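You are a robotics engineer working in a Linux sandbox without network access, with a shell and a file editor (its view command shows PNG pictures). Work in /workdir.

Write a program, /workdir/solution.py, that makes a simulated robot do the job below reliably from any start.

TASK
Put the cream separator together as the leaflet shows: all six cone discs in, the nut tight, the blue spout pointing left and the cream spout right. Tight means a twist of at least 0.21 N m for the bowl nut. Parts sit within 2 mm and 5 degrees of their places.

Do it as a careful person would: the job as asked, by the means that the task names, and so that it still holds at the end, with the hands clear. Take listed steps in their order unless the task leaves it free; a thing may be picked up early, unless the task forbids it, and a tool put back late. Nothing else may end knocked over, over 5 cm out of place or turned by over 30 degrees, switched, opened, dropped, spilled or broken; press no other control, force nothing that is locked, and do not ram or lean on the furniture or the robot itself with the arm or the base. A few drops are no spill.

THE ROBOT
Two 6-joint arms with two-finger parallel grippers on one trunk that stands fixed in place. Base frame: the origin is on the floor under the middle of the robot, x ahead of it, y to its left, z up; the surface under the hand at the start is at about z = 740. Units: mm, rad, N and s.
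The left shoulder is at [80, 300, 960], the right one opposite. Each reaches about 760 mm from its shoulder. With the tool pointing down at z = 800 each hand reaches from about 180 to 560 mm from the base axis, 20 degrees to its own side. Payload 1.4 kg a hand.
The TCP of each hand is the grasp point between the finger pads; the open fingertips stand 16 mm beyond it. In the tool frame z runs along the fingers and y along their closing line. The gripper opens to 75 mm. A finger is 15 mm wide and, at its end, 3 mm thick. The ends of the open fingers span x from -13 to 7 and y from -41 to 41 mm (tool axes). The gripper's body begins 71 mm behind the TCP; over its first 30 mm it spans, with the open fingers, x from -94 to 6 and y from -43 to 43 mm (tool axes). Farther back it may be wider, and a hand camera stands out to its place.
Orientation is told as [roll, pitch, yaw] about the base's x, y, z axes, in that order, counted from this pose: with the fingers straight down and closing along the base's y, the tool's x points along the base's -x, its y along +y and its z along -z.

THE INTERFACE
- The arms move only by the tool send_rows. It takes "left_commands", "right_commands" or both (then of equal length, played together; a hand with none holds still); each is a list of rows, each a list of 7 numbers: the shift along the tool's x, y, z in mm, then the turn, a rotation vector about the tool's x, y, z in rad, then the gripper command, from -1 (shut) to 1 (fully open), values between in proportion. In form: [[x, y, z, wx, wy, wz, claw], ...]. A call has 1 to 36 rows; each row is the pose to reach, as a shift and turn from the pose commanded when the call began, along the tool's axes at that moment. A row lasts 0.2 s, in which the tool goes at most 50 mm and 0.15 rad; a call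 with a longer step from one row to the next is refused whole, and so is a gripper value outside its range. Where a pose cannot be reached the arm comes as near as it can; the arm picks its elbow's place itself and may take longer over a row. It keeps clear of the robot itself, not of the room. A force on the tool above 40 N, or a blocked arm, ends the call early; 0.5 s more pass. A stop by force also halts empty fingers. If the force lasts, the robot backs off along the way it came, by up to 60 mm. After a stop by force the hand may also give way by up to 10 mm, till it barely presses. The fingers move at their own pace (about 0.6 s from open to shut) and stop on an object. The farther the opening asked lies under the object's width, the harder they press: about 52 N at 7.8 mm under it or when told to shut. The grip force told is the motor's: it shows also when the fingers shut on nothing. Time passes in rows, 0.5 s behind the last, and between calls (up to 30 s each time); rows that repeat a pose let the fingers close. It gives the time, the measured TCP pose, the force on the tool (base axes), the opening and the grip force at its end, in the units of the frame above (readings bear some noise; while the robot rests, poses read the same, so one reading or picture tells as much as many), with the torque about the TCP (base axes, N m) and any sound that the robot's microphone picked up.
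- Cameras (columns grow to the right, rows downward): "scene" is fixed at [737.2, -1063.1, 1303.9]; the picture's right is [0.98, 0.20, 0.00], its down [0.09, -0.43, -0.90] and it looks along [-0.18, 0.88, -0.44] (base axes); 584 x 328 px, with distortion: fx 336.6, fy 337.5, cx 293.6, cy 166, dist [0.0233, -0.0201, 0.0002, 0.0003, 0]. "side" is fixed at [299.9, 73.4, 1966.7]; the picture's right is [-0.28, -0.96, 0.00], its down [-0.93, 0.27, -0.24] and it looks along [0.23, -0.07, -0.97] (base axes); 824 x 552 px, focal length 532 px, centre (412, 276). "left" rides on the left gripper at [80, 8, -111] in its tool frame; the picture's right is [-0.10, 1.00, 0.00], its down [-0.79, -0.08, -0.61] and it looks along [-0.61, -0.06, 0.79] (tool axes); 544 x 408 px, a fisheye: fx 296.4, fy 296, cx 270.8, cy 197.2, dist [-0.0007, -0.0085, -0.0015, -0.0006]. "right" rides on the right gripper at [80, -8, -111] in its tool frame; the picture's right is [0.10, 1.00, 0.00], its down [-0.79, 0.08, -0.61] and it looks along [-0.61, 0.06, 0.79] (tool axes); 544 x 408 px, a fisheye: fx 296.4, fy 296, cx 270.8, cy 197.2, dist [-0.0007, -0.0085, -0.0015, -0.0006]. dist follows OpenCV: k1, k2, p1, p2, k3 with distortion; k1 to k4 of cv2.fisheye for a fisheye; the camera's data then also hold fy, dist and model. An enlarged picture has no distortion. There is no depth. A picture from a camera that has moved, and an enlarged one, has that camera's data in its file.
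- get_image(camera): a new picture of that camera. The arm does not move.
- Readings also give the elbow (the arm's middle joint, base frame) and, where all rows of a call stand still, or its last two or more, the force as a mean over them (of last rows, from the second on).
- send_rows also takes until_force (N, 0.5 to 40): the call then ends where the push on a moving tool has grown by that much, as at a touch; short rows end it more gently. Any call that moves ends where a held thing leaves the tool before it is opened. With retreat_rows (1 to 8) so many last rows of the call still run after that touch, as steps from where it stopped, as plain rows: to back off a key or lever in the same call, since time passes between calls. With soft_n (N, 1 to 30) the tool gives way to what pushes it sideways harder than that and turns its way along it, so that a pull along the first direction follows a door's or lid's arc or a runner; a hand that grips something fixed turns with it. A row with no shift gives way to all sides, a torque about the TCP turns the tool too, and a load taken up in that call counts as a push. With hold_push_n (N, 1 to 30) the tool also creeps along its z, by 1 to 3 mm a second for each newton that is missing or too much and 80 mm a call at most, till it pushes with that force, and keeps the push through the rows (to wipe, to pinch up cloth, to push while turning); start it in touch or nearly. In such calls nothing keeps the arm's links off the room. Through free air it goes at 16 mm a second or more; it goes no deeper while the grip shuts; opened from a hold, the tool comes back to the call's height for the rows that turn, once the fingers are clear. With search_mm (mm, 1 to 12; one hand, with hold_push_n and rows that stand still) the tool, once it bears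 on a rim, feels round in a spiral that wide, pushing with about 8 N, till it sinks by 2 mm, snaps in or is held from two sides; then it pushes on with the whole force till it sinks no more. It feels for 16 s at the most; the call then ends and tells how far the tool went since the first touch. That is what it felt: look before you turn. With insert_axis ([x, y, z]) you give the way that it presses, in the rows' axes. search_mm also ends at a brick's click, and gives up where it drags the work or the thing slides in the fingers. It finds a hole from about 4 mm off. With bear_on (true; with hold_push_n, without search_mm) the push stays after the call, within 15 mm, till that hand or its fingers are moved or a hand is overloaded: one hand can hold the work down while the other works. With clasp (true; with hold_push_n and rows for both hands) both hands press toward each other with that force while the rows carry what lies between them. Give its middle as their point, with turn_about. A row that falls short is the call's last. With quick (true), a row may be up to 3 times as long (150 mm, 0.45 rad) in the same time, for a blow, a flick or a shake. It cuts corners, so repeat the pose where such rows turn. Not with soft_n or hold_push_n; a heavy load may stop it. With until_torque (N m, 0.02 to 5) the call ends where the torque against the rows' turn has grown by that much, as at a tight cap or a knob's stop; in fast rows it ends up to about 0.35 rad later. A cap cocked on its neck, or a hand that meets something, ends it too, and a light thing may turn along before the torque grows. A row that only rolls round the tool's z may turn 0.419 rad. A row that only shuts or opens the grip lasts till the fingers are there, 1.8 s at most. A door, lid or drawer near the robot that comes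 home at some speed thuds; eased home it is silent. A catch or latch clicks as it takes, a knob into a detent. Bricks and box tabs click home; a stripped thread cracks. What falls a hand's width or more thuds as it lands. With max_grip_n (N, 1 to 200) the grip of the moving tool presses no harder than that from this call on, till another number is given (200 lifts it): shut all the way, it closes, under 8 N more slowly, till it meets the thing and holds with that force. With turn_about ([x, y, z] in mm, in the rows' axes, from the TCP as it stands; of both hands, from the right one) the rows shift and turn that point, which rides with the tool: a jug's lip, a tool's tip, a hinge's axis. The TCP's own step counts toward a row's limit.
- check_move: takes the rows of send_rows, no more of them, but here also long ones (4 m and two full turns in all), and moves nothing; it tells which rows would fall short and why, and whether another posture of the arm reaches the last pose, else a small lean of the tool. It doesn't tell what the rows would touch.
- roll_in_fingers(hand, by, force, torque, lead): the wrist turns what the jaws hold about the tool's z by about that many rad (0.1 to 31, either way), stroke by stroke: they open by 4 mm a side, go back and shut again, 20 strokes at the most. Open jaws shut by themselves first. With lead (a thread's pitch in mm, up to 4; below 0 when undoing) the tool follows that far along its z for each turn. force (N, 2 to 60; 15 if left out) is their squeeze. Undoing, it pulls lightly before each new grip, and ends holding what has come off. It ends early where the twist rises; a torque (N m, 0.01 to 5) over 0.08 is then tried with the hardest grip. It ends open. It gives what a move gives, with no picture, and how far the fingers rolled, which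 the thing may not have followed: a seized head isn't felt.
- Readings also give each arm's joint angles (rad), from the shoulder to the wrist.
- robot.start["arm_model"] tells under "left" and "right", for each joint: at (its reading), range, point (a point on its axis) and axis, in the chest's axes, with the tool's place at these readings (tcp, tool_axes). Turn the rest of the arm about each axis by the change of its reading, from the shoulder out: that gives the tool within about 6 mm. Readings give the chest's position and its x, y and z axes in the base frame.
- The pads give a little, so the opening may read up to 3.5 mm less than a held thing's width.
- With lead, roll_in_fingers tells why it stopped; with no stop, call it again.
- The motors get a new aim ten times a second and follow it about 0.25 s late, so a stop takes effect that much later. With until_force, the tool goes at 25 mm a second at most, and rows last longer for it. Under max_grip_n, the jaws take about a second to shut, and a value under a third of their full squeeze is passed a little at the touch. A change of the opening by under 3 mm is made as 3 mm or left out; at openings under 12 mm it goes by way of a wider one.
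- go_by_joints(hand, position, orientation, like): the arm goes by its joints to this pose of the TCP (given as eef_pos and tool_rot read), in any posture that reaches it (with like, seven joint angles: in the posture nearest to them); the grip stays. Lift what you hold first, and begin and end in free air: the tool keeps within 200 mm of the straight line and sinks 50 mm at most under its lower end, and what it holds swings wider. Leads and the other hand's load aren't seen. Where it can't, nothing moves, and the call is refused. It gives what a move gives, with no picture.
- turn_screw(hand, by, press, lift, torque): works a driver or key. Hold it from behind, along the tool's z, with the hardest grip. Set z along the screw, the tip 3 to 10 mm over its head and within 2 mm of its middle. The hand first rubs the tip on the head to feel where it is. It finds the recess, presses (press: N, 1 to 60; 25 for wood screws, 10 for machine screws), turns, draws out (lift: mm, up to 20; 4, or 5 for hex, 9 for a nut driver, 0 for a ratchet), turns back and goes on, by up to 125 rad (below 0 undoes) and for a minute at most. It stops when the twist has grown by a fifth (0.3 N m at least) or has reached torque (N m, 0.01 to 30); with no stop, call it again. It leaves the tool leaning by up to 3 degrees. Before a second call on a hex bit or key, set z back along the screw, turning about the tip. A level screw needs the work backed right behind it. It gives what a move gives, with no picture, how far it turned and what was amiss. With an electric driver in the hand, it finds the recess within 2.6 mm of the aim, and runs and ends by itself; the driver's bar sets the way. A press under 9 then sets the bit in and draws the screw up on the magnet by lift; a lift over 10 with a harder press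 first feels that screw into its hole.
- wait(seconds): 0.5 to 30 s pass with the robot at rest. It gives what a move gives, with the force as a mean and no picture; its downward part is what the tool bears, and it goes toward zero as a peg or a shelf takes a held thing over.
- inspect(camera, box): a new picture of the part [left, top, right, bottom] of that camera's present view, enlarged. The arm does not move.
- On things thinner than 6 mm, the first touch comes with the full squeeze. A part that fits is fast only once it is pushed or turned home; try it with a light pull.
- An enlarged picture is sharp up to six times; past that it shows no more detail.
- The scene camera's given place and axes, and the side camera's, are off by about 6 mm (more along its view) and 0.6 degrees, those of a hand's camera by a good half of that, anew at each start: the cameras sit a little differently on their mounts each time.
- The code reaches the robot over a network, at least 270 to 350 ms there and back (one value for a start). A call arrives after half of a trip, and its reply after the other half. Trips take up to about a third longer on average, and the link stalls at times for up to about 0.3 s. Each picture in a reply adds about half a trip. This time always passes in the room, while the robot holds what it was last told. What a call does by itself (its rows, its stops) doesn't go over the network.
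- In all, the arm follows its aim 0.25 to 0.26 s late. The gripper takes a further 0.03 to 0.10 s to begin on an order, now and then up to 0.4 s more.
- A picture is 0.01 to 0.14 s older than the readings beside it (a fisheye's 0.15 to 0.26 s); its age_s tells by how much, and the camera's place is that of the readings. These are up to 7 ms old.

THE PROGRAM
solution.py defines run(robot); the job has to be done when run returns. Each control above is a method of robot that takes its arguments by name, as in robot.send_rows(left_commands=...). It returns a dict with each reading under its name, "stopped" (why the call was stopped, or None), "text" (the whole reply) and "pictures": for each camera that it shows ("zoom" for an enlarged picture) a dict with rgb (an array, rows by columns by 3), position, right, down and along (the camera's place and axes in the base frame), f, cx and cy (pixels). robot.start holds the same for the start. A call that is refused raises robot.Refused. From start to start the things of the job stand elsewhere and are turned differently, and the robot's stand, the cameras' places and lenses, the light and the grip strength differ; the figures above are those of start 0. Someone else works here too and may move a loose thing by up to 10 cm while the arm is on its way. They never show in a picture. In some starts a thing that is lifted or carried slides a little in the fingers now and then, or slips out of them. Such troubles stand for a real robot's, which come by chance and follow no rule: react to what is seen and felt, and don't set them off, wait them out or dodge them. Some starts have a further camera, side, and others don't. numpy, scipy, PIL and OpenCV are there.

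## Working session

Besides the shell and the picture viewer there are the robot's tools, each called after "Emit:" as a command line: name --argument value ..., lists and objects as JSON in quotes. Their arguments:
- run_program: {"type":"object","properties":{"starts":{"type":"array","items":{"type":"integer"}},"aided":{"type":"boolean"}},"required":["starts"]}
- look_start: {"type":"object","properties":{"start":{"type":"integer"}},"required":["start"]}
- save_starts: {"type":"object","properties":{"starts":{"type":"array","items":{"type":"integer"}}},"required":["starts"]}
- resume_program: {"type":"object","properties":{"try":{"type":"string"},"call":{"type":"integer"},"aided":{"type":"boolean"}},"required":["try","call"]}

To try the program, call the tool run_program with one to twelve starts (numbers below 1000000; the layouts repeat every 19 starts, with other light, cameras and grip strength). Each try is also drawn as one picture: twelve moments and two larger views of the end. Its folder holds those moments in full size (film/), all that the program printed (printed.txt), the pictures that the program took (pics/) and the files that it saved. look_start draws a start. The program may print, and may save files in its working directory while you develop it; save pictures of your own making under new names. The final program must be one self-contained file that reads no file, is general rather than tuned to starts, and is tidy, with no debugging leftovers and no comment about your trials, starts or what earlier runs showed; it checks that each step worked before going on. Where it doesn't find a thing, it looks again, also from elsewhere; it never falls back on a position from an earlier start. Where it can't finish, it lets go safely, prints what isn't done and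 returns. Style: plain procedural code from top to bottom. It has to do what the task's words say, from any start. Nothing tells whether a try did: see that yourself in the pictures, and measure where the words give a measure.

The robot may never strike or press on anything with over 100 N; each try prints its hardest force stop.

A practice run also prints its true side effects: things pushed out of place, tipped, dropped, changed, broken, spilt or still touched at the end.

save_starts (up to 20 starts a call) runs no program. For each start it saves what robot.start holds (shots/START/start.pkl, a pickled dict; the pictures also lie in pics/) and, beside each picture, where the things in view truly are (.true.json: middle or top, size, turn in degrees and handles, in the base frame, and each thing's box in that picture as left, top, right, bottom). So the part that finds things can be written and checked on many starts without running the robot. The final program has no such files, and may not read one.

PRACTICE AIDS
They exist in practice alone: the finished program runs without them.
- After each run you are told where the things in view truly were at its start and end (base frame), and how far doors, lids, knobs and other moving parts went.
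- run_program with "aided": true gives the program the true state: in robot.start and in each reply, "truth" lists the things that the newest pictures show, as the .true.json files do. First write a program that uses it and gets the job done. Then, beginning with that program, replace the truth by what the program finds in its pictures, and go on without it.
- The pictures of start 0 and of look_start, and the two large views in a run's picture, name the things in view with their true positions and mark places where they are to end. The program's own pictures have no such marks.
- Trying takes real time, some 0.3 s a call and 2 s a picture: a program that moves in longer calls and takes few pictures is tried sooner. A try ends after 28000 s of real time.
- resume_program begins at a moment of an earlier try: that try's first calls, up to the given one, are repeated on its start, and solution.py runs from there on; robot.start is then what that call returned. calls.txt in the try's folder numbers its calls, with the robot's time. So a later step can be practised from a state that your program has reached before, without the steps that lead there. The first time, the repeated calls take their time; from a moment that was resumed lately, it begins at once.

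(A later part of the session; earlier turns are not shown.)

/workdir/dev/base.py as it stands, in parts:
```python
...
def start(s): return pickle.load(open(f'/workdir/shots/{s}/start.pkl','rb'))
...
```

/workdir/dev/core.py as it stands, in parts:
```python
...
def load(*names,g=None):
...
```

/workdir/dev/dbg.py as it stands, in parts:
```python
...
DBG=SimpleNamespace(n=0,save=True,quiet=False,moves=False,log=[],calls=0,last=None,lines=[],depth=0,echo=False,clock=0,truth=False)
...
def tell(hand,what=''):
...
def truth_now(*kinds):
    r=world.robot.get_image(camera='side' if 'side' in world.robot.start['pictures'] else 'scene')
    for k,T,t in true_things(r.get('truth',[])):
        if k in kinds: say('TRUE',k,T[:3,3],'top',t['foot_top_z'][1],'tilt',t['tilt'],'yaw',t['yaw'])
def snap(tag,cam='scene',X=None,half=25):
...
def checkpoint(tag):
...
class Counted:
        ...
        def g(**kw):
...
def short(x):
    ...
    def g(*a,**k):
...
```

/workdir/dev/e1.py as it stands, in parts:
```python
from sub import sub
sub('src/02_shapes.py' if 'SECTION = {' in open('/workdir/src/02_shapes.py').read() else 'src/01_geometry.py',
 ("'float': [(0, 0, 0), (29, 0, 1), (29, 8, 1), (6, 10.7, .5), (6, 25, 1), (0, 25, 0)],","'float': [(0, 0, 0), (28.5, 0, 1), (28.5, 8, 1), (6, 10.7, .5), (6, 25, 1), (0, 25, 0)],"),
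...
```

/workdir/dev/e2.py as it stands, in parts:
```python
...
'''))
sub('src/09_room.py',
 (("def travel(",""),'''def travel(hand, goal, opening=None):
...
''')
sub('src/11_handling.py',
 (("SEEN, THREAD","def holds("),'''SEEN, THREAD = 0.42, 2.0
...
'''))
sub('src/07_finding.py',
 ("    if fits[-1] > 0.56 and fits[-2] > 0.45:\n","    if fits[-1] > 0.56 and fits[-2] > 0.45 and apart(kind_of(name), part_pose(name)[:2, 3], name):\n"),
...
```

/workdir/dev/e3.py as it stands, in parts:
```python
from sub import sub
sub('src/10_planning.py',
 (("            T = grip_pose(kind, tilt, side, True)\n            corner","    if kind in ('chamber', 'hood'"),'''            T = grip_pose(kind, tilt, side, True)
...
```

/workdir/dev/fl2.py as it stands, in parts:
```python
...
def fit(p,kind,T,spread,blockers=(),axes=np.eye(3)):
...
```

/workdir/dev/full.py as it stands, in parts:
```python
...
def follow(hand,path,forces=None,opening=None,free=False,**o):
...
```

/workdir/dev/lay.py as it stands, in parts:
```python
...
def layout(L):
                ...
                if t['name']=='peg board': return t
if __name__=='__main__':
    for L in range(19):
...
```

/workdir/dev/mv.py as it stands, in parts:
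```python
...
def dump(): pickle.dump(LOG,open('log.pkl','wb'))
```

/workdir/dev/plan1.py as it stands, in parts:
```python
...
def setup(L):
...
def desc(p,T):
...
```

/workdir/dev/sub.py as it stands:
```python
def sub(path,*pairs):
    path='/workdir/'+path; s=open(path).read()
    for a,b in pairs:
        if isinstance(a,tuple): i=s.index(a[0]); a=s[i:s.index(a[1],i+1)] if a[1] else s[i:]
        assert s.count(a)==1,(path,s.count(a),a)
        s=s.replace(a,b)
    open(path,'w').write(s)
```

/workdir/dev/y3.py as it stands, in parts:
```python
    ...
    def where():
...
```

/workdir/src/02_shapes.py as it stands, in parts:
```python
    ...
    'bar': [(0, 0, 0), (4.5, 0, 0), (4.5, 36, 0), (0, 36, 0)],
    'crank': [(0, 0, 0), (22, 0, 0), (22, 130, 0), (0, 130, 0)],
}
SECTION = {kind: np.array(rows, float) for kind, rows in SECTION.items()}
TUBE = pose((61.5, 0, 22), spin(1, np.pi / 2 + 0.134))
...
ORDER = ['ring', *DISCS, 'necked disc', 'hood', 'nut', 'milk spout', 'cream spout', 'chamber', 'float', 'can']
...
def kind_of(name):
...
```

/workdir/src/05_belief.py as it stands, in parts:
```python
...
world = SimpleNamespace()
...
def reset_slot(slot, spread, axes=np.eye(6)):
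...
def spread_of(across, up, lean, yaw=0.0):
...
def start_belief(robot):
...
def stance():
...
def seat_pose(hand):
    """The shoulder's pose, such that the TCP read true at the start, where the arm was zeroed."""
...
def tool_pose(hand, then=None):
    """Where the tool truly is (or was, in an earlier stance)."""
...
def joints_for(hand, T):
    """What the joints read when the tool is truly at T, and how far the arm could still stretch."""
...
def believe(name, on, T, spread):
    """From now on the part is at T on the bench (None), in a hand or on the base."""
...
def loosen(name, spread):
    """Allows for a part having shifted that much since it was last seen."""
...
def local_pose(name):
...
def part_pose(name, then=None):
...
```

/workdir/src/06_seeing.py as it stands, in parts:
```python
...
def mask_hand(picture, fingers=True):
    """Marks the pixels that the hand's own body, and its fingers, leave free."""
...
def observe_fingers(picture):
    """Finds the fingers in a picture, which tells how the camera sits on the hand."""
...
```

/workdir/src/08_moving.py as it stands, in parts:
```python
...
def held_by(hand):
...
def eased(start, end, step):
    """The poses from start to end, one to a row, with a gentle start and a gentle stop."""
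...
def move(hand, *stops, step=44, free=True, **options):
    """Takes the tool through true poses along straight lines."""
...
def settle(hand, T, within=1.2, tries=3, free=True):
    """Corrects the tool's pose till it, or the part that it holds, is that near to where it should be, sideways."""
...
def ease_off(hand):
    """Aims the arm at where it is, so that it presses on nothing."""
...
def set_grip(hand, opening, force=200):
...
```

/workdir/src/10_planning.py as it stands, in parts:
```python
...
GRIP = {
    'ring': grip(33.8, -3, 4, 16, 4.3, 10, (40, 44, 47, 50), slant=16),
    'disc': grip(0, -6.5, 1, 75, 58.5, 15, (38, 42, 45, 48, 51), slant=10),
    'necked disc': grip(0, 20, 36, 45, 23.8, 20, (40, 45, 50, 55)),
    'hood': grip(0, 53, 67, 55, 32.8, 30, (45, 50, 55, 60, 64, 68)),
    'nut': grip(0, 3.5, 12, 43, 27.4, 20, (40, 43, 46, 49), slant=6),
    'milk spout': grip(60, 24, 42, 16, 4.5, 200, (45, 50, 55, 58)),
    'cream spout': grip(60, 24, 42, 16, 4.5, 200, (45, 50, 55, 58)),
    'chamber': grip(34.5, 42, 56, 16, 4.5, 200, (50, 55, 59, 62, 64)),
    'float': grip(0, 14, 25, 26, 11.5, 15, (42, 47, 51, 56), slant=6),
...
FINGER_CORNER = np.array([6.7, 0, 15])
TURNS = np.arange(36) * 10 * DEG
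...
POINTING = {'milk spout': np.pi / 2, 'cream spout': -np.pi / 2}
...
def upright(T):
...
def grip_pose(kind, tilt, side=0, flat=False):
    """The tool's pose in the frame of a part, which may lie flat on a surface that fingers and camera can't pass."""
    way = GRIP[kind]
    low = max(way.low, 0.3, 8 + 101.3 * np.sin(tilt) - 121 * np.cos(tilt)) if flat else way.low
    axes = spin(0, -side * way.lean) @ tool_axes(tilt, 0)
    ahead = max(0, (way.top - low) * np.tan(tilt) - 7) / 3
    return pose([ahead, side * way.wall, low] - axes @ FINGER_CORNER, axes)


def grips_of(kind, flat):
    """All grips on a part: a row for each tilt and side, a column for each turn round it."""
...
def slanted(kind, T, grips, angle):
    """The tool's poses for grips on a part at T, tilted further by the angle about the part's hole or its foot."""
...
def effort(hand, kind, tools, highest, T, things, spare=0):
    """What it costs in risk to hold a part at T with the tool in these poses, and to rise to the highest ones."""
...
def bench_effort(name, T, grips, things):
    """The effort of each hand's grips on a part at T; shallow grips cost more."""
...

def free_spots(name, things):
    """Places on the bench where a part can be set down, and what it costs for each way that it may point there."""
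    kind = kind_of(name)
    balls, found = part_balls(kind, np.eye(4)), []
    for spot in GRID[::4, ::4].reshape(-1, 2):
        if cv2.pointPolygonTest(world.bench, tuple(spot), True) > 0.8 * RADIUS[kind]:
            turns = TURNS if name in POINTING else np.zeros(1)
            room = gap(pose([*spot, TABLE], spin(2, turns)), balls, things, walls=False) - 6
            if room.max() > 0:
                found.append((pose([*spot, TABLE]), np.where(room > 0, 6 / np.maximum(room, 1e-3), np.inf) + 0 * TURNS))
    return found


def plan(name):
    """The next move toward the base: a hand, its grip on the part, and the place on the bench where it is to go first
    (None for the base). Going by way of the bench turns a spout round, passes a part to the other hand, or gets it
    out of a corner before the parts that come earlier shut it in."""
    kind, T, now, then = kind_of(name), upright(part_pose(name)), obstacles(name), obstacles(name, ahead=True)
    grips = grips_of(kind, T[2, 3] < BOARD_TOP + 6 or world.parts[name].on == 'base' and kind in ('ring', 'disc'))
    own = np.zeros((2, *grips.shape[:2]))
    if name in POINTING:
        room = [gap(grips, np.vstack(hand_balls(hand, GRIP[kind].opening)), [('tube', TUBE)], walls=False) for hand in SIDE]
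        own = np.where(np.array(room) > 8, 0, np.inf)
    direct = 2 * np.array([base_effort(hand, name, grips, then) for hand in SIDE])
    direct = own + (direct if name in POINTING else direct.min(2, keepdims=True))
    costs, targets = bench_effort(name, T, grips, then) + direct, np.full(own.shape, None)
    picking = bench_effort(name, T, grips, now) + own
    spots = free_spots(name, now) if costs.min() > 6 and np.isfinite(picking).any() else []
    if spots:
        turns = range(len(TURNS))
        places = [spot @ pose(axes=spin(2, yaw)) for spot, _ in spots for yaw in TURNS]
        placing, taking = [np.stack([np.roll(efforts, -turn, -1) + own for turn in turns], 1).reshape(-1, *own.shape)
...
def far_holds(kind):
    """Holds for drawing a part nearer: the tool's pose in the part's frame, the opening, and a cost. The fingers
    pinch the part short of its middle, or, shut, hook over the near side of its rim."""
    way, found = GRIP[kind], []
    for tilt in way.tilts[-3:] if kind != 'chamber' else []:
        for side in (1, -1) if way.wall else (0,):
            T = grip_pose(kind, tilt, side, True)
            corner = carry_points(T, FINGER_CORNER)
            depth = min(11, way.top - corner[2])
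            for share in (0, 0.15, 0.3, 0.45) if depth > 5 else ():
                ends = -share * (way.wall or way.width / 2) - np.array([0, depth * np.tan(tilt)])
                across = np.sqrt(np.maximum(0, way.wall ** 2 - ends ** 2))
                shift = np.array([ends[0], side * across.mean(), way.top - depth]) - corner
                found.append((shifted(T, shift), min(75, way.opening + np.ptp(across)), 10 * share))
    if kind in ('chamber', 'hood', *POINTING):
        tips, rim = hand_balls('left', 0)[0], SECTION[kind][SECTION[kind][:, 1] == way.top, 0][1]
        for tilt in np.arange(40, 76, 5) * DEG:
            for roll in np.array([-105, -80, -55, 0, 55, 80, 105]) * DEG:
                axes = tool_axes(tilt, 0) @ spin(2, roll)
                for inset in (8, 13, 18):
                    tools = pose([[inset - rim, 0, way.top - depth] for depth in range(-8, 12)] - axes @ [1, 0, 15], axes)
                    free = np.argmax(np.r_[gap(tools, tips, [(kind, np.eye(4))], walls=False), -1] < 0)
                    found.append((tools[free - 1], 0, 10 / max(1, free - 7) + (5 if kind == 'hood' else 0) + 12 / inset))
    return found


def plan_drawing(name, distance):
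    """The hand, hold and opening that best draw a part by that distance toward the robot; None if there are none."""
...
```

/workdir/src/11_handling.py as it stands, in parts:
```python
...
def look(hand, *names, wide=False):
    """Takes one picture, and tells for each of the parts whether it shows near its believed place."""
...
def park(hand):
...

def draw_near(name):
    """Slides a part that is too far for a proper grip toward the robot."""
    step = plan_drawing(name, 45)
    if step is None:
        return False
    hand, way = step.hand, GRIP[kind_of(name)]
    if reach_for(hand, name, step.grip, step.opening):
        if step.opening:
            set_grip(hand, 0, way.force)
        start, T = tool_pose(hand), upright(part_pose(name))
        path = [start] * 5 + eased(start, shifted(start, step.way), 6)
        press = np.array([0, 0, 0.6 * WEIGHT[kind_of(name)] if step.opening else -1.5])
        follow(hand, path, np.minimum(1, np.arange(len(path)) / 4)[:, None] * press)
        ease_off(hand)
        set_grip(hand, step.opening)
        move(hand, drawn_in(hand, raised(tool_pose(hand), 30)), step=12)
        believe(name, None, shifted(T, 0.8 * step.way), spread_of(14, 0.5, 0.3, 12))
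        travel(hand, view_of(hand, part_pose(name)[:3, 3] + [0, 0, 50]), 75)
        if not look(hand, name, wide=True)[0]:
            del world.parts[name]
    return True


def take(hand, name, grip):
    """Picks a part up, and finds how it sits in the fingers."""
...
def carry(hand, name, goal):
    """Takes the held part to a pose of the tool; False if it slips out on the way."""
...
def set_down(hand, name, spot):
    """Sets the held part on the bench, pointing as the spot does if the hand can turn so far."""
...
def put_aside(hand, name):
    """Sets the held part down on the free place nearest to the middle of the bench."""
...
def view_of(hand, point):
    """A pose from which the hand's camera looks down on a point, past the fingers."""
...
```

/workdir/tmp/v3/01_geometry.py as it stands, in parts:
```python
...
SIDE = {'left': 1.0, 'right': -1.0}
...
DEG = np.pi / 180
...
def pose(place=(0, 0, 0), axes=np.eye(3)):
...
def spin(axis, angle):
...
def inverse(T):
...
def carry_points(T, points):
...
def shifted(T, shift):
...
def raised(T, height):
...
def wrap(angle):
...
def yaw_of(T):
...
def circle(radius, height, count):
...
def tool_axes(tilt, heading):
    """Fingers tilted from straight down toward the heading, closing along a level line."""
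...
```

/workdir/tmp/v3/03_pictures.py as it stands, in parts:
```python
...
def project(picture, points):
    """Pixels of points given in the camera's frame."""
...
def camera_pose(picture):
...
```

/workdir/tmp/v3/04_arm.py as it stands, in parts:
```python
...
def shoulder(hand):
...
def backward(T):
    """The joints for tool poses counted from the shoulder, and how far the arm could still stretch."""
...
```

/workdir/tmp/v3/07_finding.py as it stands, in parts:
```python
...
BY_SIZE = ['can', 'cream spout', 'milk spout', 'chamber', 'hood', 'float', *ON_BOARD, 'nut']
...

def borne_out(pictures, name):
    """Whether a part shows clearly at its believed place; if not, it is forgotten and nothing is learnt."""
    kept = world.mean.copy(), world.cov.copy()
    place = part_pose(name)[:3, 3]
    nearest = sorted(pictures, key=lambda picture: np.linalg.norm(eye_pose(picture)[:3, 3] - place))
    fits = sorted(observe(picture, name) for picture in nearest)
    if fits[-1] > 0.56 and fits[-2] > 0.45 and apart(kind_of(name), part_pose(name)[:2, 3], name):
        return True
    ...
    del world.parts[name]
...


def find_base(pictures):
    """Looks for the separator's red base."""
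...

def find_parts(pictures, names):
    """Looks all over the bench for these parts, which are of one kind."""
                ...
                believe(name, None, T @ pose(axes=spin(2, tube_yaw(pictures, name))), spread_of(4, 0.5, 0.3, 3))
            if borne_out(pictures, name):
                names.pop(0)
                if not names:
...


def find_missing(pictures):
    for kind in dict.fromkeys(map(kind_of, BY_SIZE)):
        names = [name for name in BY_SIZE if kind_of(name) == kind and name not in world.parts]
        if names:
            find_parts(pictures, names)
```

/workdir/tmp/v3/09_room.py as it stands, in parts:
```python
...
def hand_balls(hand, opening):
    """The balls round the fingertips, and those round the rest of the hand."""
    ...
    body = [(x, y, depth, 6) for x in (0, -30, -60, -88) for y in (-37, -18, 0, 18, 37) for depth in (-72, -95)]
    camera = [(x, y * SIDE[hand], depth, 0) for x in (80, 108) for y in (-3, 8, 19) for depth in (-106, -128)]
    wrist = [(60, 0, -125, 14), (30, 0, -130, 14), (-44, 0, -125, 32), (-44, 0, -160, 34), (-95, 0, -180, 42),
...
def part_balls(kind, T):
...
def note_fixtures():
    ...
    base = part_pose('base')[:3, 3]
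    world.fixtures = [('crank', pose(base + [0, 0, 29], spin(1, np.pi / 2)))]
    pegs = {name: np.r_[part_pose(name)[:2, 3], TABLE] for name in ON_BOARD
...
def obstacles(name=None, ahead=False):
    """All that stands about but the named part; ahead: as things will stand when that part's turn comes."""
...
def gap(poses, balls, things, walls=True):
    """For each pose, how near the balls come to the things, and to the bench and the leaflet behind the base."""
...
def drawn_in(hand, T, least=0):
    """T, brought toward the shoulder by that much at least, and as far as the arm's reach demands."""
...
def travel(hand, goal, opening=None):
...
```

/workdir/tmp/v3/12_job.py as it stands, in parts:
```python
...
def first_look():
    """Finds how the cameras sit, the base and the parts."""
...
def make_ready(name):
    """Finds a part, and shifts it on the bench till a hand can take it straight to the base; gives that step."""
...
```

```bash
cd /workdir; cat dev/det3.py; cat dev/core.py | head -20; ls -d runs/*/ | wc -l; for r in 03[1-9]; do :; done; ls -d runs/02[7-9]* runs/03* | tr '\n' ' ' | sed 's/runs\///g'
```

```text
from core import *; load('01','02','03','04','05','06','07',g=globals())
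exec(open('/workdir/dev/dbg.py').read())
from lay import layout
DBG.save=False; DBG.quiet=True; DBG.echo=True
np.set_printoptions(precision=1)
_b=borne_out
def borne_out(p,n):
    c=np.median([c for c in (colour_of(q,n) for q in p) if c is not None],0) if n!='base' else np.zeros(3); DBG.f=[]
    r=_b(p,n); DBG.rej+=[n]*(not r); COLS.append((kind_of(n),r,c,sorted(DBG.f)[-2:])); return r
COLS=[]; _o=observe
def observe(p,n,need=0.5):
    f=_o(p,n,need); DBG.f.append(f); return f
for d in sorted(glob.glob('/workdir/runs/02[56]_start*'))[int(sys.argv[1])::2]:
    s=int(d.split('start')[1]); W,pics=pickle.load(open(d+'/survey.pkl','rb')); vars(world).update(W); t0=time.time(); true=layout(s%19); DBG.rej=[]
    SLOTS=56; world.slots={n:new_slot() for n in ['base',*ORDER]}
    for p in pics[:3]+pics[5:6]: observe_fingers(p)
    for p in pics: mask_hand(p)
    ok=find_base(pics); find_missing(pics); err={}
    for n in world.parts:
        if n!='base':
            P=part_pose(n); T=min([T for k,T in true if k==kind_of(n)],key=lambda T:np.linalg.norm(T[:3,3]-P[:3,3])); err[n]=np.linalg.norm(T[:3,3]-P[:3,3])+('spout' in n)*abs(wrap(yaw_of(P)-yaw_of(T)))/DEG
    w=max(err,key=err.get)
    print(s,ok,'missing',[n for n in ORDER if n not in world.parts],'worst',w,'%.1f'%err[w],'rejected',DBG.rej,'time',round(time.time()-t0),*[world.mean[a.offsets]/DEG for a in world.arms.values()],flush=True)
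    pickle.dump({k:v for k,v in vars(world).items()},open('/workdir/tmp/found%d.pkl'%(s%19),'wb'))
pickle.dump(COLS,open('/workdir/tmp/cols%s.pkl'%sys.argv[1],'wb'))
import glob,pickle,sys,os,json,time
def load(*names,g=None):
    for f in sorted(glob.glob('/workdir/src/*.py')):
        if not names or os.path.basename(f)[:2] in names: exec(compile(open(f).read(),f,'exec'),g)
79
027_start34 028_start0 028_start6 029_start0 029_start21 029_start26 029_start32 029_start33 029_start34 029_start35 029_start36 029_start37 029_start6 030_start38 030_start39 030_start41 030_start42 030_start43 030_start46 030_start48 030_start50 031_start41 032_start41 033_start39 034_start39 035_start38 035_start39 035_start40 035_start43 035_start47 035_start48 035_start50 035_start55 036_start50 037_start50 038_start55 039_start30 
```

```bash
cd /workdir/dev; cat > det5.py <<'E'
from core import *; load(g=globals())
exec(open('/workdir/dev/dbg.py').read())
from lay import layout
DBG.save=False; DBG.quiet=True; DBG.echo=True
np.set_printoptions(precision=1)
def replay(d,s):
    st=pickle.load(open('/workdir/shots/%d/start.pkl'%s,'rb')); R=SimpleNamespace(start=st); start_belief(R); pics=[]
    for h,a in world.arms.items():
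        pics.append(dict(st['pictures'][h],hand=h,stance=stance(),opening=a.opening)); observe_fingers(pics[-1])
    for h,a in world.arms.items():
        for f in sorted(glob.glob(d+'/pics/*_%s.json'%h),key=lambda f:int(os.path.basename(f).split('_')[0]))[1:4]:
            p=dict(st['pictures'][h]); p.update(json.load(open(f))); p['rgb']=cv2.imread(f[:-4]+'png')[...,::-1].copy()
            a.read=shifted(camera_pose(p),a.bias)@inverse(a.mount); a.joints=backward(shifted(a.read,-shoulder(h)))[0]
            a.plays=a.plays[-1:]+a.plays[:-1]; reset_slot(a.plays[0],spread_of(1.2,1,.17,.17)); pics.append(dict(p,hand=h,stance=stance(),opening=a.opening))
        observe_fingers(pics[-3])
    return [mask_hand(p) for p in pics]
_b=borne_out; _o=observe; LOG=[]
def observe(p,n,need=0.5):
    f=_o(p,n,need); DBG.f.append(f); return f
def borne_out(p,n,*a):
    DBG.f=[]; P=part_pose(n); r=_b(p,n,*a); e=min([np.linalg.norm(T[:3,3]-P[:3,3]) for k,T in true if k==kind_of(n)]+[999*(n!='base')])
    LOG.append((s,kind_of(n),bool(r),e,sorted(DBG.f)[::-1][:4],P[:3,3])); return r
if __name__=='__main__':
  runs={}
  for d in sorted(glob.glob('/workdir/runs/*_start*')):
    if os.path.basename(d)[:3]>='029' and os.path.basename(d)[:3] not in('031','032','033','034','036','037','038') and int(d.split('start')[1])<59: runs[int(d.split('start')[1])]=d
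  todo=sorted(runs)[int(sys.argv[1])::2] if len(sys.argv)==2 else map(int,sys.argv[2:])
  for s in todo:
    pics=replay(runs[s],s); true=layout(s%19); t0=time.time(); ok=find_base(pics); find_missing(pics); err={}
    for n in world.parts:
        if n!='base':
            P=part_pose(n); T=min([T for k,T in true if k==kind_of(n)],key=lambda T:np.linalg.norm(T[:3,3]-P[:3,3])); err[n]=np.linalg.norm(T[:3,3]-P[:3,3])+('spout' in n)*abs(wrap(yaw_of(P)-yaw_of(T)))/DEG
    w=max(err,key=err.get); m=[n for n in ORDER if n not in world.parts]
    if m or err[w]>9: print(s,ok,'missing',m,'worst',w,'%.1f'%err[w],'time',round(time.time()-t0),flush=True)
  pickle.dump(LOG,open('/workdir/tmp/log%s.pkl'%sys.argv[1],'wb'))
E
(python det5.py 0 & python det5.py 1; wait); python - <<'E'
import pickle,numpy as np
np.set_printoptions(precision=2,suppress=True,linewidth=150)
L=pickle.load(open('../tmp/log0.pkl','rb'))+pickle.load(open('../tmp/log1.pkl','rb'))
print(len({l[0] for l in L}),'starts')
for k in dict.fromkeys(l[1] for l in L):
    t=np.array([l[4] for l in L if l[1]==k and l[3]<25]); print(k,len(t),'true min',t.min(0),'med',np.median(t,0))
for l in L:
    if l[3]>=25 and l[4][0]>.45 or l[3]<25 and not l[2]: print(l[0],l[1],l[2],int(l[3]),np.array(l[4]),l[5].round())
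E
```

```text
32 True missing [] worst milk spout 13.8 time 19
30 True missing ['ring'] worst hood 508.4 time 20
39 True missing [] worst milk spout 13.8 time 19
46 True missing [] worst milk spout 9.4 time 20
22 starts
base 22 true min [0.71 0.69 0.67 0.65] med [0.76 0.73 0.72 0.7 ]
can 22 true min [0.68 0.64 0.63 0.53] med [0.75 0.72 0.71 0.69]
cream spout 22 true min [0.72 0.68 0.68 0.61] med [0.8  0.74 0.73 0.7 ]
milk spout 22 true min [0.65 0.64 0.61 0.61] med [0.72 0.7  0.67 0.66]
chamber 22 true min [0.72 0.7  0.68 0.54] med [0.77 0.74 0.73 0.68]
hood 21 true min [0.74 0.68 0.54 0.48] med [0.81 0.79 0.78 0.76]
float 22 true min [0.79 0.74 0.61 0.  ] med [0.83 0.78 0.74 0.5 ]
necked disc 22 true min [0.74 0.74 0.72 0.65] med [0.79 0.77 0.75 0.74]
ring 21 true min [0.94 0.91 0.76 0.  ] med [0.95 0.94 0.92 0.87]
disc 132 true min [0.74 0.69 0.67 0.65] med [0.83 0.8  0.77 0.75]
nut 22 true min [0.64 0.6  0.58 0.58] med [0.76 0.73 0.7  0.67]
21 hood False 669 [0.53 0.52 0.5  0.48] [440. 350. 740.]
30 hood True 507 [0.58 0.55 0.49 0.41] [425. 345. 740.]
30 ring False 97 [0.53 0.49 0.49 0.46] [525. 340. 748.]
40 hood False 665 [0.51 0.5  0.48 0.48] [440. 345. 740.]
```

```bash
cd /workdir/dev; cat > /tmp/e.py <<'E'
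from sub import sub
sub('src/07_finding.py',
('def borne_out(pictures, name):','def borne_out(pictures, name, least=0.56):'),
('fits[-1] > 0.56 and fits[-2] > 0.45 and','fits[-1] > least and fits[-2] > least - 0.1 and'),
('def find_parts(pictures, names):','def find_parts(pictures, names, least):'),
('            if borne_out(pictures, name):\n                names.pop','            if borne_out(pictures, name, least):\n                names.pop'),
('''    for kind in dict.fromkeys(map(kind_of, BY_SIZE)):
        names = [name for name in BY_SIZE if kind_of(name) == kind and name not in world.parts]
        if names:
            find_parts(pictures, names)
''','''    """Looks for all parts whose place isn't known, first for those that show most clearly."""
    for least in (0.66, 0.56):
        for kind in dict.fromkeys(map(kind_of, BY_SIZE)):
            names = [name for name in BY_SIZE if kind_of(name) == kind and name not in world.parts]
            if names:
                find_parts(pictures, names, least)
'''))
E
PYTHONPATH=. python /tmp/e.py; python det5.py 9 30; python -c "
import pickle
for l in pickle.load(open('../tmp/log9.pkl','rb')):
    if l[1]=='hood': print(l)"
cat > y7.py <<'E'
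def run(robot):
    robot=Counted(robot); start_belief(robot); first_look(); checkpoint('looked'); name='hood'; hand='left'; print(part_pose(name)[:3,3])
    def tr(tag):
        r=world.robot.get_image(camera='scene'); t=[t for t in r['truth'] if 'hood' in t['name']][0]; T=tool_pose(hand); P=upright(part_pose(name))
        c=carry_points(T,FINGER_CORNER)-P[:3,3]
        print(tag,t['centre'],t['tilt'],'corner',np.array([c@u,c[1]*u[0]-c[0]*u[1],c[2]]),'tilt %.1f cam %.1f slack %.1f open %.1f'%(np.arccos(-T[2,2])/DEG,carry_points(T,[108,0,-106])[2]-P[2,3],joints_for(hand,T)[1],world.arms[hand].opening),world.arms[hand].force)
    def hold(tilt,z,slack):
        T=upright(part_pose(name)); axes=tool_axes(tilt*DEG,np.arctan2(u[1],u[0]))
        tools=pose(T[:3,3]+[0,0,z]-np.arange(0,40,.5)[:,None]*u-axes@FINGER_CORNER,axes); return tools[np.argmax(joints_for(hand,tools)[1]>slack)]
    u=(part_pose(name)[:3,3]-shoulder(hand))*[1,1,0]; u/=np.linalg.norm(u)
    park('right'); travel(hand,drawn_in(hand,hold(72,130,8)),55); loosen(name,spread_of(3,2,.5,2)); look(hand,name,wide=True)
    move(hand,hold(72,80,5),step=15); look(hand,name); tr('above')
    for tilt in (72,74,76,78,80):
        move(hand,hold(tilt,62,3),step=5,free=False); settle(hand,hold(tilt,62,3),tries=1,free=False); look(hand,name); tr('t%d'%tilt)
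        if tilt==76: snap('t76',X=part_pose(name)[:3,3]+[-60,30,30],half=45)
    move(hand,hold(75,62,2.5),step=5,free=False); settle(hand,hold(75,62,2.5),tries=3,free=False); look(hand,name); tr('ready')
    set_grip(hand,0,30); tr('shut')
    start=tool_pose(hand); path=[start]*5+eased(start,shifted(start,-45*u),6)
    follow(hand,path,np.minimum(1,np.arange(len(path))/4)[:,None]*[0,0,1.1]); tr('drawn')
    ease_off(hand); set_grip(hand,55); move(hand,drawn_in(hand,raised(tool_pose(hand),30)),step=12); tr('off')
E
cd ..; dev/mk.sh dev/full.py dev/y7.py
```

```text
(30, 'hood', False, np.float64(507.5401461953527), [np.float64(0.57539818535057), np.float64(0.5520835511959952), np.float64(0.49233005041203365), np.float64(0.4053280201989423)], array([425., 345., 740.]))
(30, 'hood', True, np.float64(4.123105625617661), [np.float64(0.7647811807716958), np.float64(0.7001014285142536), np.float64(0.6943976760313454), np.float64(0.6287580711103855)], array([750., -40., 740.]))
```

Emit:
run_program --starts '[30]' --aided true

```text
start 30: the program ran to its end; ended at 125 s after 56 calls; force stops 0; side effects: none; picture: runs/040_start30/film.png
truly, at the start (base frame, mm): sealing ring middle [428.0, 343.0, 762.0], turned -95.0 degrees; cone disc middle [421.0, 255.0, 769.0], turned -95.0 degrees; cone disc middle [413.0, 168.0, 769.0], turned -95.0 degrees; cone disc middle [406.0, 80.0, 769.0], turned -95.0 degrees; cone disc middle [518.0, 335.0, 769.0], turned -95.0 degrees; cone disc middle [510.0, 248.0, 769.0], turned -95.0 degrees; cone disc middle [503.0, 160.0, 769.0], turned -95.0 degrees; necked disc middle [496.0, 72.0, 778.0], turned -95.0 degrees; bowl hood middle [751.0, -44.0, 773.0], turned -176.0 degrees; milk spout middle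 [644.0, 142.0, 770.0], turned 95.0 degrees; cream spout middle [437.0, -280.0, 761.0], turned -89.0 degrees; float chamber middle [706.0, -243.0, 768.0], turned -47.0 degrees; float middle [486.0, -553.0, 752.0], turned -176.0 degrees; milk can middle [678.0, -501.0, 783.0], turned 140.0 degrees; bowl nut middle [425.0, -55.0, 746.0], turned -134.0 degrees; peg board middle [462.0, 208.0, 760.0], turned -95.0 degrees
truly, at the end (base frame, mm): sealing ring middle [428.0, 343.0, 762.0], turned -95.0 degrees; cone disc middle [421.0, 255.0, 769.0], turned -95.0 degrees; cone disc middle [413.0, 168.0, 769.0], turned -95.0 degrees; cone disc middle [406.0, 80.0, 769.0], turned -95.0 degrees; cone disc middle [518.0, 335.0, 769.0], turned -95.0 degrees; cone disc middle [510.0, 248.0, 769.0], turned -95.0 degrees; cone disc middle [503.0, 160.0, 769.0], turned -95.0 degrees; necked disc middle [496.0, 72.0, 778.0], turned -95.0 degrees; bowl hood middle [751.0, -44.0, 773.0], turned -176.0 degrees; milk spout middle [644.0, 142.0, 770.0], turned 95.0 degrees; cream spout middle [437.0, -280.0, 761.0], turned -89.0 degrees; float chamber middle [706.0, -243.0, 768.0], turned -47.0 degrees; float middle [486.0, -553.0, 752.0], turned -176.0 degrees; milk can middle [678.0, -501.0, 783.0], turned 140.0 degrees; bowl nut middle [425.0, -55.0, 746.0], turned -134.0 degrees; separator crank middle [686.0, -100.0, 769.0], turned to -0.0 degrees (shut 0.0, open 360.0)
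truly, parts that move: separator crank turns from 0 (shut) to 360 (open) degrees: -0 at the start, -0 to -0 on the way, -0 at the end
[750.7 -42.1 741.5]
above [751.0, -44.0, 773.0] 0 corner [-26.1   0.1  83.8] tilt 72.1 cam 24.5 slack 4.5 open 54.9 [-0.1  1.7  1.4]
t72 [751.0, -44.0, 773.0] 0 corner [-27.   -1.4  56.8] tilt 71.9 cam -1.8 slack 3.8 open 54.9 [ 1.9 -1.2 -1.6]
t74 [751.0, -44.0, 773.0] 0 corner [-22.5   0.3  59.4] tilt 73.9 cam -4.5 slack 3.2 open 54.9 [ 2.3 -0.5 -0.5]
t76 [751.0, -44.0, 773.0] 0 corner [-18.5   0.4  62.2] tilt 76.1 cam -7.1 slack 3.1 open 54.9 [ 0.7 -1.3 -0.2]
t78 [751.0, -44.0, 773.0] 0 corner [-16.8   0.3  62.2] tilt 77.7 cam -10.9 slack 3.6 open 54.9 [-3.   2.   1.6]
t80 [751.0, -44.0, 773.0] 0 corner [-11.8   0.1  71.4] tilt 81.1 cam -10.0 slack 4.3 open 54.9 [-3.9  0.8  2.1]
ready [751.0, -44.0, 773.0] 0 corner [-19.4   0.8  62.4] tilt 75.0 cam -4.1 slack 1.8 open 54.9 [-0.1  0.5 -0.2]
shut [751.0, -44.0, 773.0] 0 corner [-19.4   0.5  62.7] tilt 75.0 cam -3.8 slack 1.8 open 0.0 [-0.8 -0.5  0.2]
drawn [751.0, -44.0, 773.0] 0 corner [-61.2   0.9  68.8] tilt 76.6 cam -1.7 slack 46.6 open 0.0 [ 3.1 -1.1 -0.9]
off [751.0, -44.0, 773.0] 0 corner [-64.4   1.3  89.2] tilt 75.3 cam 22.0 slack 48.5 open 55.3 [ 1.2 -0.2 -1.6]
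```

```bash
cd /workdir/dev; cat > /tmp/e.py <<'E'
from sub import sub
sub('src/09_room.py',('for x in (80, 108) for y','for x in (80, 100) for y'))
sub('src/10_planning.py',
('8 + 101.3 * np.sin(tilt) - 121 * np.cos(tilt)','6.5 + 93.3 * np.sin(tilt) - 121 * np.cos(tilt)'),
("(45, 50, 55, 60, 64, 68))","(45, 50, 55, 60, 64, 68, 71))"),
("'milk spout': grip(60, 24, 42, 16, 4.5, 200, (45, 50, 55, 58))","'milk spout': grip(60, 24, 42, 16, 4.5, 200, (45, 50, 55, 58, 61))"),
("(50, 55, 59, 62, 64))","(50, 55, 59, 63, 66))"),
('''def free_spots(name, things):''','''def tube_effort(name, grips):
    """Rules out each hand's grips on a spout that come too near its tube."""
    if name not in POINTING:
        return np.zeros((2, *grips.shape[:2]))
    room = [gap(grips, np.vstack(hand_balls(hand, GRIP[name].opening)), [('tube', TUBE)], walls=False) for hand in SIDE]
    return np.where(np.array(room) > 8, 0, np.inf)


def free_spots(name, things):'''),
('''    own = np.zeros((2, *grips.shape[:2]))
    if name in POINTING:
        room = [gap(grips, np.vstack(hand_balls(hand, GRIP[kind].opening)), [('tube', TUBE)], walls=False) for hand in SIDE]
        own = np.where(np.array(room) > 8, 0, np.inf)
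''','''    own = tube_effort(name, grips)
'''),
("    if kind in ('chamber', 'hood', *POINTING):","    if kind in ('chamber', *POINTING):"),
(" + (5 if kind == 'hood' else 0)",""))
open('../src/10_planning.py','a').write('''def cup_tool(grips, yaw, way, height=0):
    """The tool's poses that have the milk spout over the hood, its far edge just behind the neck as seen along the way."""
    place = part_pose('hood')[:3, 3] + 25 * way + [0, 0, 45 + height]
    return slanted('milk spout', pose(place, spin(2, yaw)), grips, 12 * DEG)


def plan_cupping():
    """The hand, grip and turn with which the milk spout best goes over the hood to draw it nearer; None if none do."""
    cup, best = 'milk spout', None
    grips, balls, things = grips_of(cup, True), part_balls(cup, np.eye(4)), obstacles(cup)
    picking = bench_effort(cup, upright(part_pose(cup)), grips, things) + tube_effort(cup, grips)
    others = [(shape, T) for shape, T in things if shape != 'hood']
    for hand, costs in zip(SIDE, picking):
        way = (shoulder(hand) - part_pose('hood')[:3, 3]) * [1, 1, 0]
        way /= np.linalg.norm(way)
        for yaw in TURNS:
            tools = cup_tool(grips, yaw, way)
            room = gap(tools @ np.linalg.inv(grips) + pose([[[0, 0, 0]]]) * 0, balls, others, walls=False)
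            room = np.minimum(room, gap(shifted(tools, 55 * way) @ np.linalg.inv(grips), balls, others, walls=False))
            total = costs + effort(hand, cup, tools, raised(tools, 30), part_pose('hood'), things) + 6 / np.maximum(room - 2, 1e-3)
            if total.min() < (best.cost if best else 50):
                grip = grips.reshape(-1, 4, 4)[total.argmin()]
                best = SimpleNamespace(hand=hand, grip=grip, yaw=yaw, way=way, cost=total.min())
    return best


''')
sub('src/10_planning.py',(" + pose([[[0, 0, 0]]]) * 0",""))
sub('src/11_handling.py',
('''def draw_near(name):
    """Slides a part that is too far for a proper grip toward the robot."""
    step = plan_drawing(name, 45)
    if step is None:
        return False
''','''def look_after(hand, name, T):
    """Looks for a part that was slid to about T."""
    believe(name, None, T, spread_of(14, 0.5, 0.3, 12))
    travel(hand, view_of(hand, T[:3, 3] + [0, 0, 50]), 75)
    if not look(hand, name, wide=True)[0]:
        del world.parts[name]


def draw_near(name):
    """Slides a part that is too far for a proper grip toward the robot; False if there is no way to."""
    step = plan_drawing(name, 45)
    if step is None:
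        return name == 'hood' and 'milk spout' in world.parts and cup_near()
'''),
('''        believe(name, None, shifted(T, 0.8 * step.way), spread_of(14, 0.5, 0.3, 12))
        travel(hand, view_of(hand, part_pose(name)[:3, 3] + [0, 0, 50]), 75)
        if not look(hand, name, wide=True)[0]:
            del world.parts[name]
    return True
''','''        look_after(hand, name, shifted(T, 0.8 * step.way))
    return True


def cup_near():
    """Draws the hood, where no finger reaches it, nearer with the milk spout held over its neck, and puts that back."""
    step, cup = plan_cupping(), 'milk spout'
    if step is None:
        return False
    hand, home = step.hand, upright(part_pose(cup))

    def tool(height):
        return cup_tool(inverse(local_pose(cup)), step.yaw, step.way, height)

    if take(hand, cup, step.grip) and carry(hand, cup, drawn_in(hand, tool(50))):
        move(hand, tool(38), step=12)
        loosen('hood', spread_of(3, 0, 0))
        if all(look(hand, 'hood', cup)):
            move(hand, tool(0), step=8, free=False)
            settle(hand, tool(0), 2, 2, free=False)
            move(hand, shifted(tool(0), 55 * step.way), step=6, free=False)
            move(hand, shifted(tool(45), 48 * step.way), step=8, free=False)
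            believe('hood', None, shifted(upright(part_pose('hood')), 48 * step.way), spread_of(14, 0.5, 0.3))
        set_down(hand, cup, home)
        look_after(hand, 'hood', upright(part_pose('hood')))
    return True
'''))
E
PYTHONPATH=. python /tmp/e.py; tail -c 300 ../src/10_planning.py; grep -n -B3 "^def cup_tool" ../src/10_planning.py
cat > h11.py <<'E'
from plan1 import *
for L,dx in ((11,0),(11,10),(11,20),(3,15)):
    setup(L); believe('hood',None,shifted(part_pose('hood'),np.array([.9,-.44,0])*dx),spread_of(1,1,1)); t0=time.time(); p=plan_cupping()
    if p is None: print(L,dx,None); continue
    G=cup_tool(p.grip,p.yaw,p.way); print(L,dx,desc(p,upright(part_pose('milk spout'))),'side',np.sign(p.grip[1,3]*p.grip[0,2]-p.grip[0,3]*p.grip[1,2]),'yaw %.0f'%(p.yaw/DEG),short(G),'head %.0f slack %.1f'%(np.arctan2(G[1,2],G[0,2])/DEG,joints_for(p.hand,G)[1]),'%.1fs'%(time.time()-t0))
E
python h11.py; python plan2.py 3:hood:12 1:chamber:12 5:chamber:12 8:chamber:12 9:chamber:12 10:chamber:12 12:chamber:12 4:can:12
```

```text
0), part_pose('hood'), things) + 6 / np.maximum(room - 2, 1e-3)
            if total.min() < (best.cost if best else 50):
                grip = grips.reshape(-1, 4, 4)[total.argmin()]
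                best = SimpleNamespace(hand=hand, grip=grip, yaw=yaw, way=way, cost=total.min())
    return best


215-    return best
216-
217-
218:def cup_tool(grips, yaw, way, height=0):
11 0 None
11 10 None
11 20 None
3 15 None
0s 3:hood:12 | L t71 h-40 c7.0 roll11 open55 tip r1 z61 slack8 then L t64 h-30 c1.3
0s 1:chamber:12 | R t60 h30 c3.4 roll-100 open0 tip r15 z52 slack18 then R t63 h10 c1.8
0s 5:chamber:12 | R t65 h50 c6.7 roll-94 open0 tip r15 z54 slack7 then R t66 h20 c4.1
1s 8:chamber:12 | R t60 h20 c3.1 roll-88 open0 tip r15 z52 slack22 then R t63 h0 c1.0
0s 9:chamber:12 | R t65 h50 c5.4 roll-107 open0 tip r15 z54 slack9 then R t66 h20 c2.2
0s 10:chamber:12 | R t60 h30 c3.4 roll-90 open0 tip r15 z52 slack15 then R t63 h0 c2.4
1s 12:chamber:12 | R t75 h40 c12.9 roll-111 open0 tip r25 z62 slack15 | R t55 h30 c3.0 roll-89 open0 tip r15 z51 slack17 then R t63 h10 c1.1
0s 4:can:12 | R t74 h-38 c5.7 roll14 open44 tip r75 z80 slack7 then R t74 h18 c1.4
```

```bash
cd /workdir/dev; cat > h11.py <<'E'
from plan1 import *
setup(11); cup='milk spout'; hand='left'; print(seat_pose(hand)[:3,3],seat_pose('right')[:3,3])
grips,balls,things=grips_of(cup,True),part_balls(cup,np.eye(4)),obstacles(cup)
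pick=(bench_effort(cup,upright(part_pose(cup)),grips,things)+tube_effort(cup,grips))[0]; print([(i,np.flatnonzero(np.isfinite(r)).tolist()) for i,r in enumerate(pick)])
others=[(s,T) for s,T in things if s!='hood']; way=(shoulder(hand)-part_pose('hood')[:3,3])*[1,1,0]; way/=np.linalg.norm(way); res=[]
tips,rest=hand_balls(hand,16)
for yaw in TURNS:
    tools=cup_tool(grips,yaw,way); sl=joints_for(hand,tools)[1]; G=np.linalg.inv(grips)
    r1=gap(tools@G,balls,others,walls=False); r2=gap(shifted(tools,55*way)@G,balls,others,walls=False); g=gap(tools,rest,things)
    for i,j in zip(*np.nonzero(np.isfinite(pick))): res.append((sl[i,j],i,j,yaw/DEG,r1[i,j],r2[i,j],g[i,j],np.arctan2(tools[i,j,1,2],tools[i,j,0,2])/DEG,tools[i,j,2,3],pick[i,j]))
print(np.array(sorted(res,reverse=True)[:10]))
import glob
for f in sorted(glob.glob('/workdir/runs/035*/world_*'))[::9]:
    vars(world).update(pickle.load(open(f,'rb'))); print(f[14:],seat_pose('left')[:3,3],seat_pose('right')[:3,3])
E
python h11.py
```

```text
[ 50.  300.1 959.7] [  58.5 -301.1  953.8]
[(0, [24, 25, 29, 30]), (1, [19, 20, 21, 22, 25]), (2, [23, 24, 25]), (3, [19, 20, 21, 25]), (4, [23, 24]), (5, [19, 20, 25]), (6, [22, 23]), (7, []), (8, [22, 23]), (9, [])]
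[[ 19.6   8.   23.  120.   -2.    8.4  22.1 -10.  826.7   6.6]
 [ 19.6   8.   22.  130.   -2.    9.   22.1 -10.  826.7   6.7]
 [ 18.7   8.   23.  130.   -2.   11.   22.1  -0.  826.7   6.6]
 [ 18.7   8.   22.  140.   -2.   10.5  22.1  -0.  826.7   6.7]
 [ 13.5   8.   23.  110.   -2.    7.5  22.1 -20.  826.7   6.6]
 [ 13.5   8.   22.  120.   -2.    6.9  22.1 -20.  826.7   6.7]
 [ 10.6   8.   23.  140.   -2.   12.3  10.8  10.  826.7   6.6]
 [ 10.6   8.   22.  150.   -2.   12.   10.8  10.  826.7   6.7]
 [ 10.2   6.   23.  120.   -2.    8.4  24.8 -10.  822.5   1.7]
 [ 10.2   6.   22.  130.   -2.    9.   24.8 -10.  822.5   2. ]]
035_start38/world_016.pkl [ 48.5 301.2 957.8] [  58.8 -298.8  953.2]
035_start38/world_265.pkl [ 49.9 300.7 958.5] [  60.6 -299.7  953.4]
035_start39/world_124.pkl [ 68.2 305.1 955. ] [  70.7 -301.4  955.3]
035_start39/world_655.pkl [ 71.1 306.8 955.7] [  69.  -301.   958.4]
035_start40/world_191.pkl [ 65.1 302.1 957.1] [  61.7 -303.8  956. ]
035_start43/world_016.pkl [ 84.3 309.7 950.6] [  67.9 -300.5  954.3]
035_start43/world_278.pkl [ 86.9 309.6 950.6] [  69.1 -300.4  953.4]
035_start47/world_096.pkl [ 45.6 300.1 959.5] [  55.1 -304.8  957.2]
035_start47/world_581.pkl [ 44.6 299.8 961.5] [  57.4 -305.1  957.5]
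035_start48/world_191.pkl [ 69.4 307.3 954. ] [  53.  -301.4  955. ]
035_start50/world_016.pkl [ 55.1 302.2 956.6] [  44.5 -299.7  958.9]
035_start50/world_297.pkl [ 58.  302.3 958.9] [  45.  -298.3  956.7]
035_start55/world_096.pkl [ 54.  302.3 956.3] [  76.5 -305.9  950. ]
035_start55/world_557.pkl [ 54.7 305.  956.2] [  77.5 -306.9  953.3]
```

```bash
cd /workdir; python - <<'E'
import json,glob
seen=set()
for f in glob.glob('shots/*/pics/*.true.json'):
    d=json.load(open(f)); d=d if isinstance(d,list) else d.get('things',d)
    for t in d:
        if 'crank' in t['name'] and len(seen)<2 and t['centre'][1] not in seen: seen.add(t['centre'][1]); print(t)
E
cat > /tmp/c.py <<'E'
import sys; sys.path.insert(0,'/workdir/dev')
exec(open('/workdir/dev/fl2.py').read().split('ends=')[0])
p=load(1288); T=inverse(camera_pose(p))@pose([595,-200,740]); 
for s in (12,3): T,_,f,e=fit(p,'base',T,[s,s,s,s/300,s/300,s/300])
T=T@pose(axes=spin(2,-yaw_of(camera_pose(p)@T))); im=cv2.resize(p['rgb'],None,fx=2,fy=2); print(f)
for x in range(40,141,10):
    for z in range(0,101,10):
        q=project(p,carry_points(T,[x,0,z]))*2; cv2.circle(im,(int(q[0]),int(q[1])),2,(0,255,0) if x%50 and z%50 else (0,0,255),-1)
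c=project(p,carry_points(T,[80,0,50]))*2
cv2.imwrite('/workdir/tmp/a.png',cv2.getRectSubPix(im,(500,500),(float(c[0]),float(c[1])))[::-1,::-1,::-1])
E
python /tmp/c.py
```

```text
0.4338576555254766
```

View /workdir/tmp/a.png

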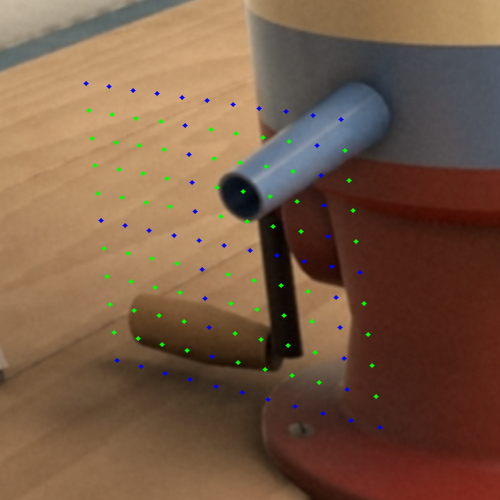

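```bash
cd /workdir/dev; cat > /tmp/e.py <<'E'
from sub import sub
sub('src/02_shapes.py',("    'crank': [(0, 0, 0), (22, 0, 0), (22, 130, 0), (0, 130, 0)],\n","    'crank': [(0, 0, 0), (20, 0, 0), (20, 92, 0), (0, 92, 0)],\n    'handle': [(0, 0, 0), (11, 0, 0), (11, 135, 0), (0, 135, 0)],\n"))
sub('src/09_room.py',("[('crank', pose(base + [0, 0, 29], spin(1, np.pi / 2)))]","[('crank', pose(base + [57, 0, 0])), ('handle', pose(base + [0, 0, 18], spin(1, np.pi / 2)))]"))
E
PYTHONPATH=. python /tmp/e.py
cat > h11.py <<'E'
from plan1 import *
for L,dx in ((11,-25),(11,-10),(11,0),(11,8),(11,14),(3,20)):
    setup(L); world.arms['left'].home=world.arms['left'].home-[dx,0,0]; p=plan_cupping(); d=plan_drawing('hood',45)
    if p is None: print(L,dx,None); continue
    G=cup_tool(p.grip,p.yaw,p.way); print(L,seat_pose('left')[0,3].round(),d and desc(d,part_pose('hood')),desc(p,upright(part_pose('milk spout'))),'yaw %.0f'%(p.yaw/DEG),short(G),'head %.0f slack %.1f'%(np.arctan2(G[1,2],G[0,2])/DEG,joints_for(p.hand,G)[1]))
E
python h11.py
cat > y7.py <<'E'
_cn=cup_near
def tr(tag):
    r=world.robot.get_image(camera='scene'); print(tag,*[(t['name'],t['centre'],t['tilt']) for t in r['truth'] if 'hood' in t['name'] or 'milk sp' in t['name']]); tell('left',tag)
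_move=move
def move(h,*s,**o):
    r=_move(h,*s,**o)
    if held_by(h)=='milk spout' and o.get('step') in (6,8): tr('m%d'%o['step']); snap('c%d'%DBG.calls,X=[730,-30,790],half=40)
    return r
def run(robot):
    robot=Counted(robot); start_belief(robot); first_look(); checkpoint('looked'); print(seat_pose('left')[:3,3])
    step=make_ready('hood'); print(short(step)); tr('ready')
    if step and take(step.hand,'hood',step.grip): tr('taken'); put_aside(step.hand,'hood')
E
cd ..; dev/mk.sh dev/full.py dev/y7.py
```

```text
11 75.0 None L t55 h-43 c2.1 yaw 130 <[719.  27. 823.] y180> head -0 slack 25.8
11 60.0 None L t55 h-43 c3.0 yaw 130 <[719.  27. 823.] y180> head -0 slack 12.7
11 50.0 None L t58 h-43 c4.7 yaw 120 <[730.  28. 822.] y170> head -10 slack 10.2
11 42.0 None L t61 h-43 c9.0 yaw 120 <[727.  29. 827.] y170> head -10 slack 12.3
11 36.0 None L t61 h-43 c11.7 yaw 120 <[727.  29. 827.] y170> head -10 slack 6.9
3 20 None
```

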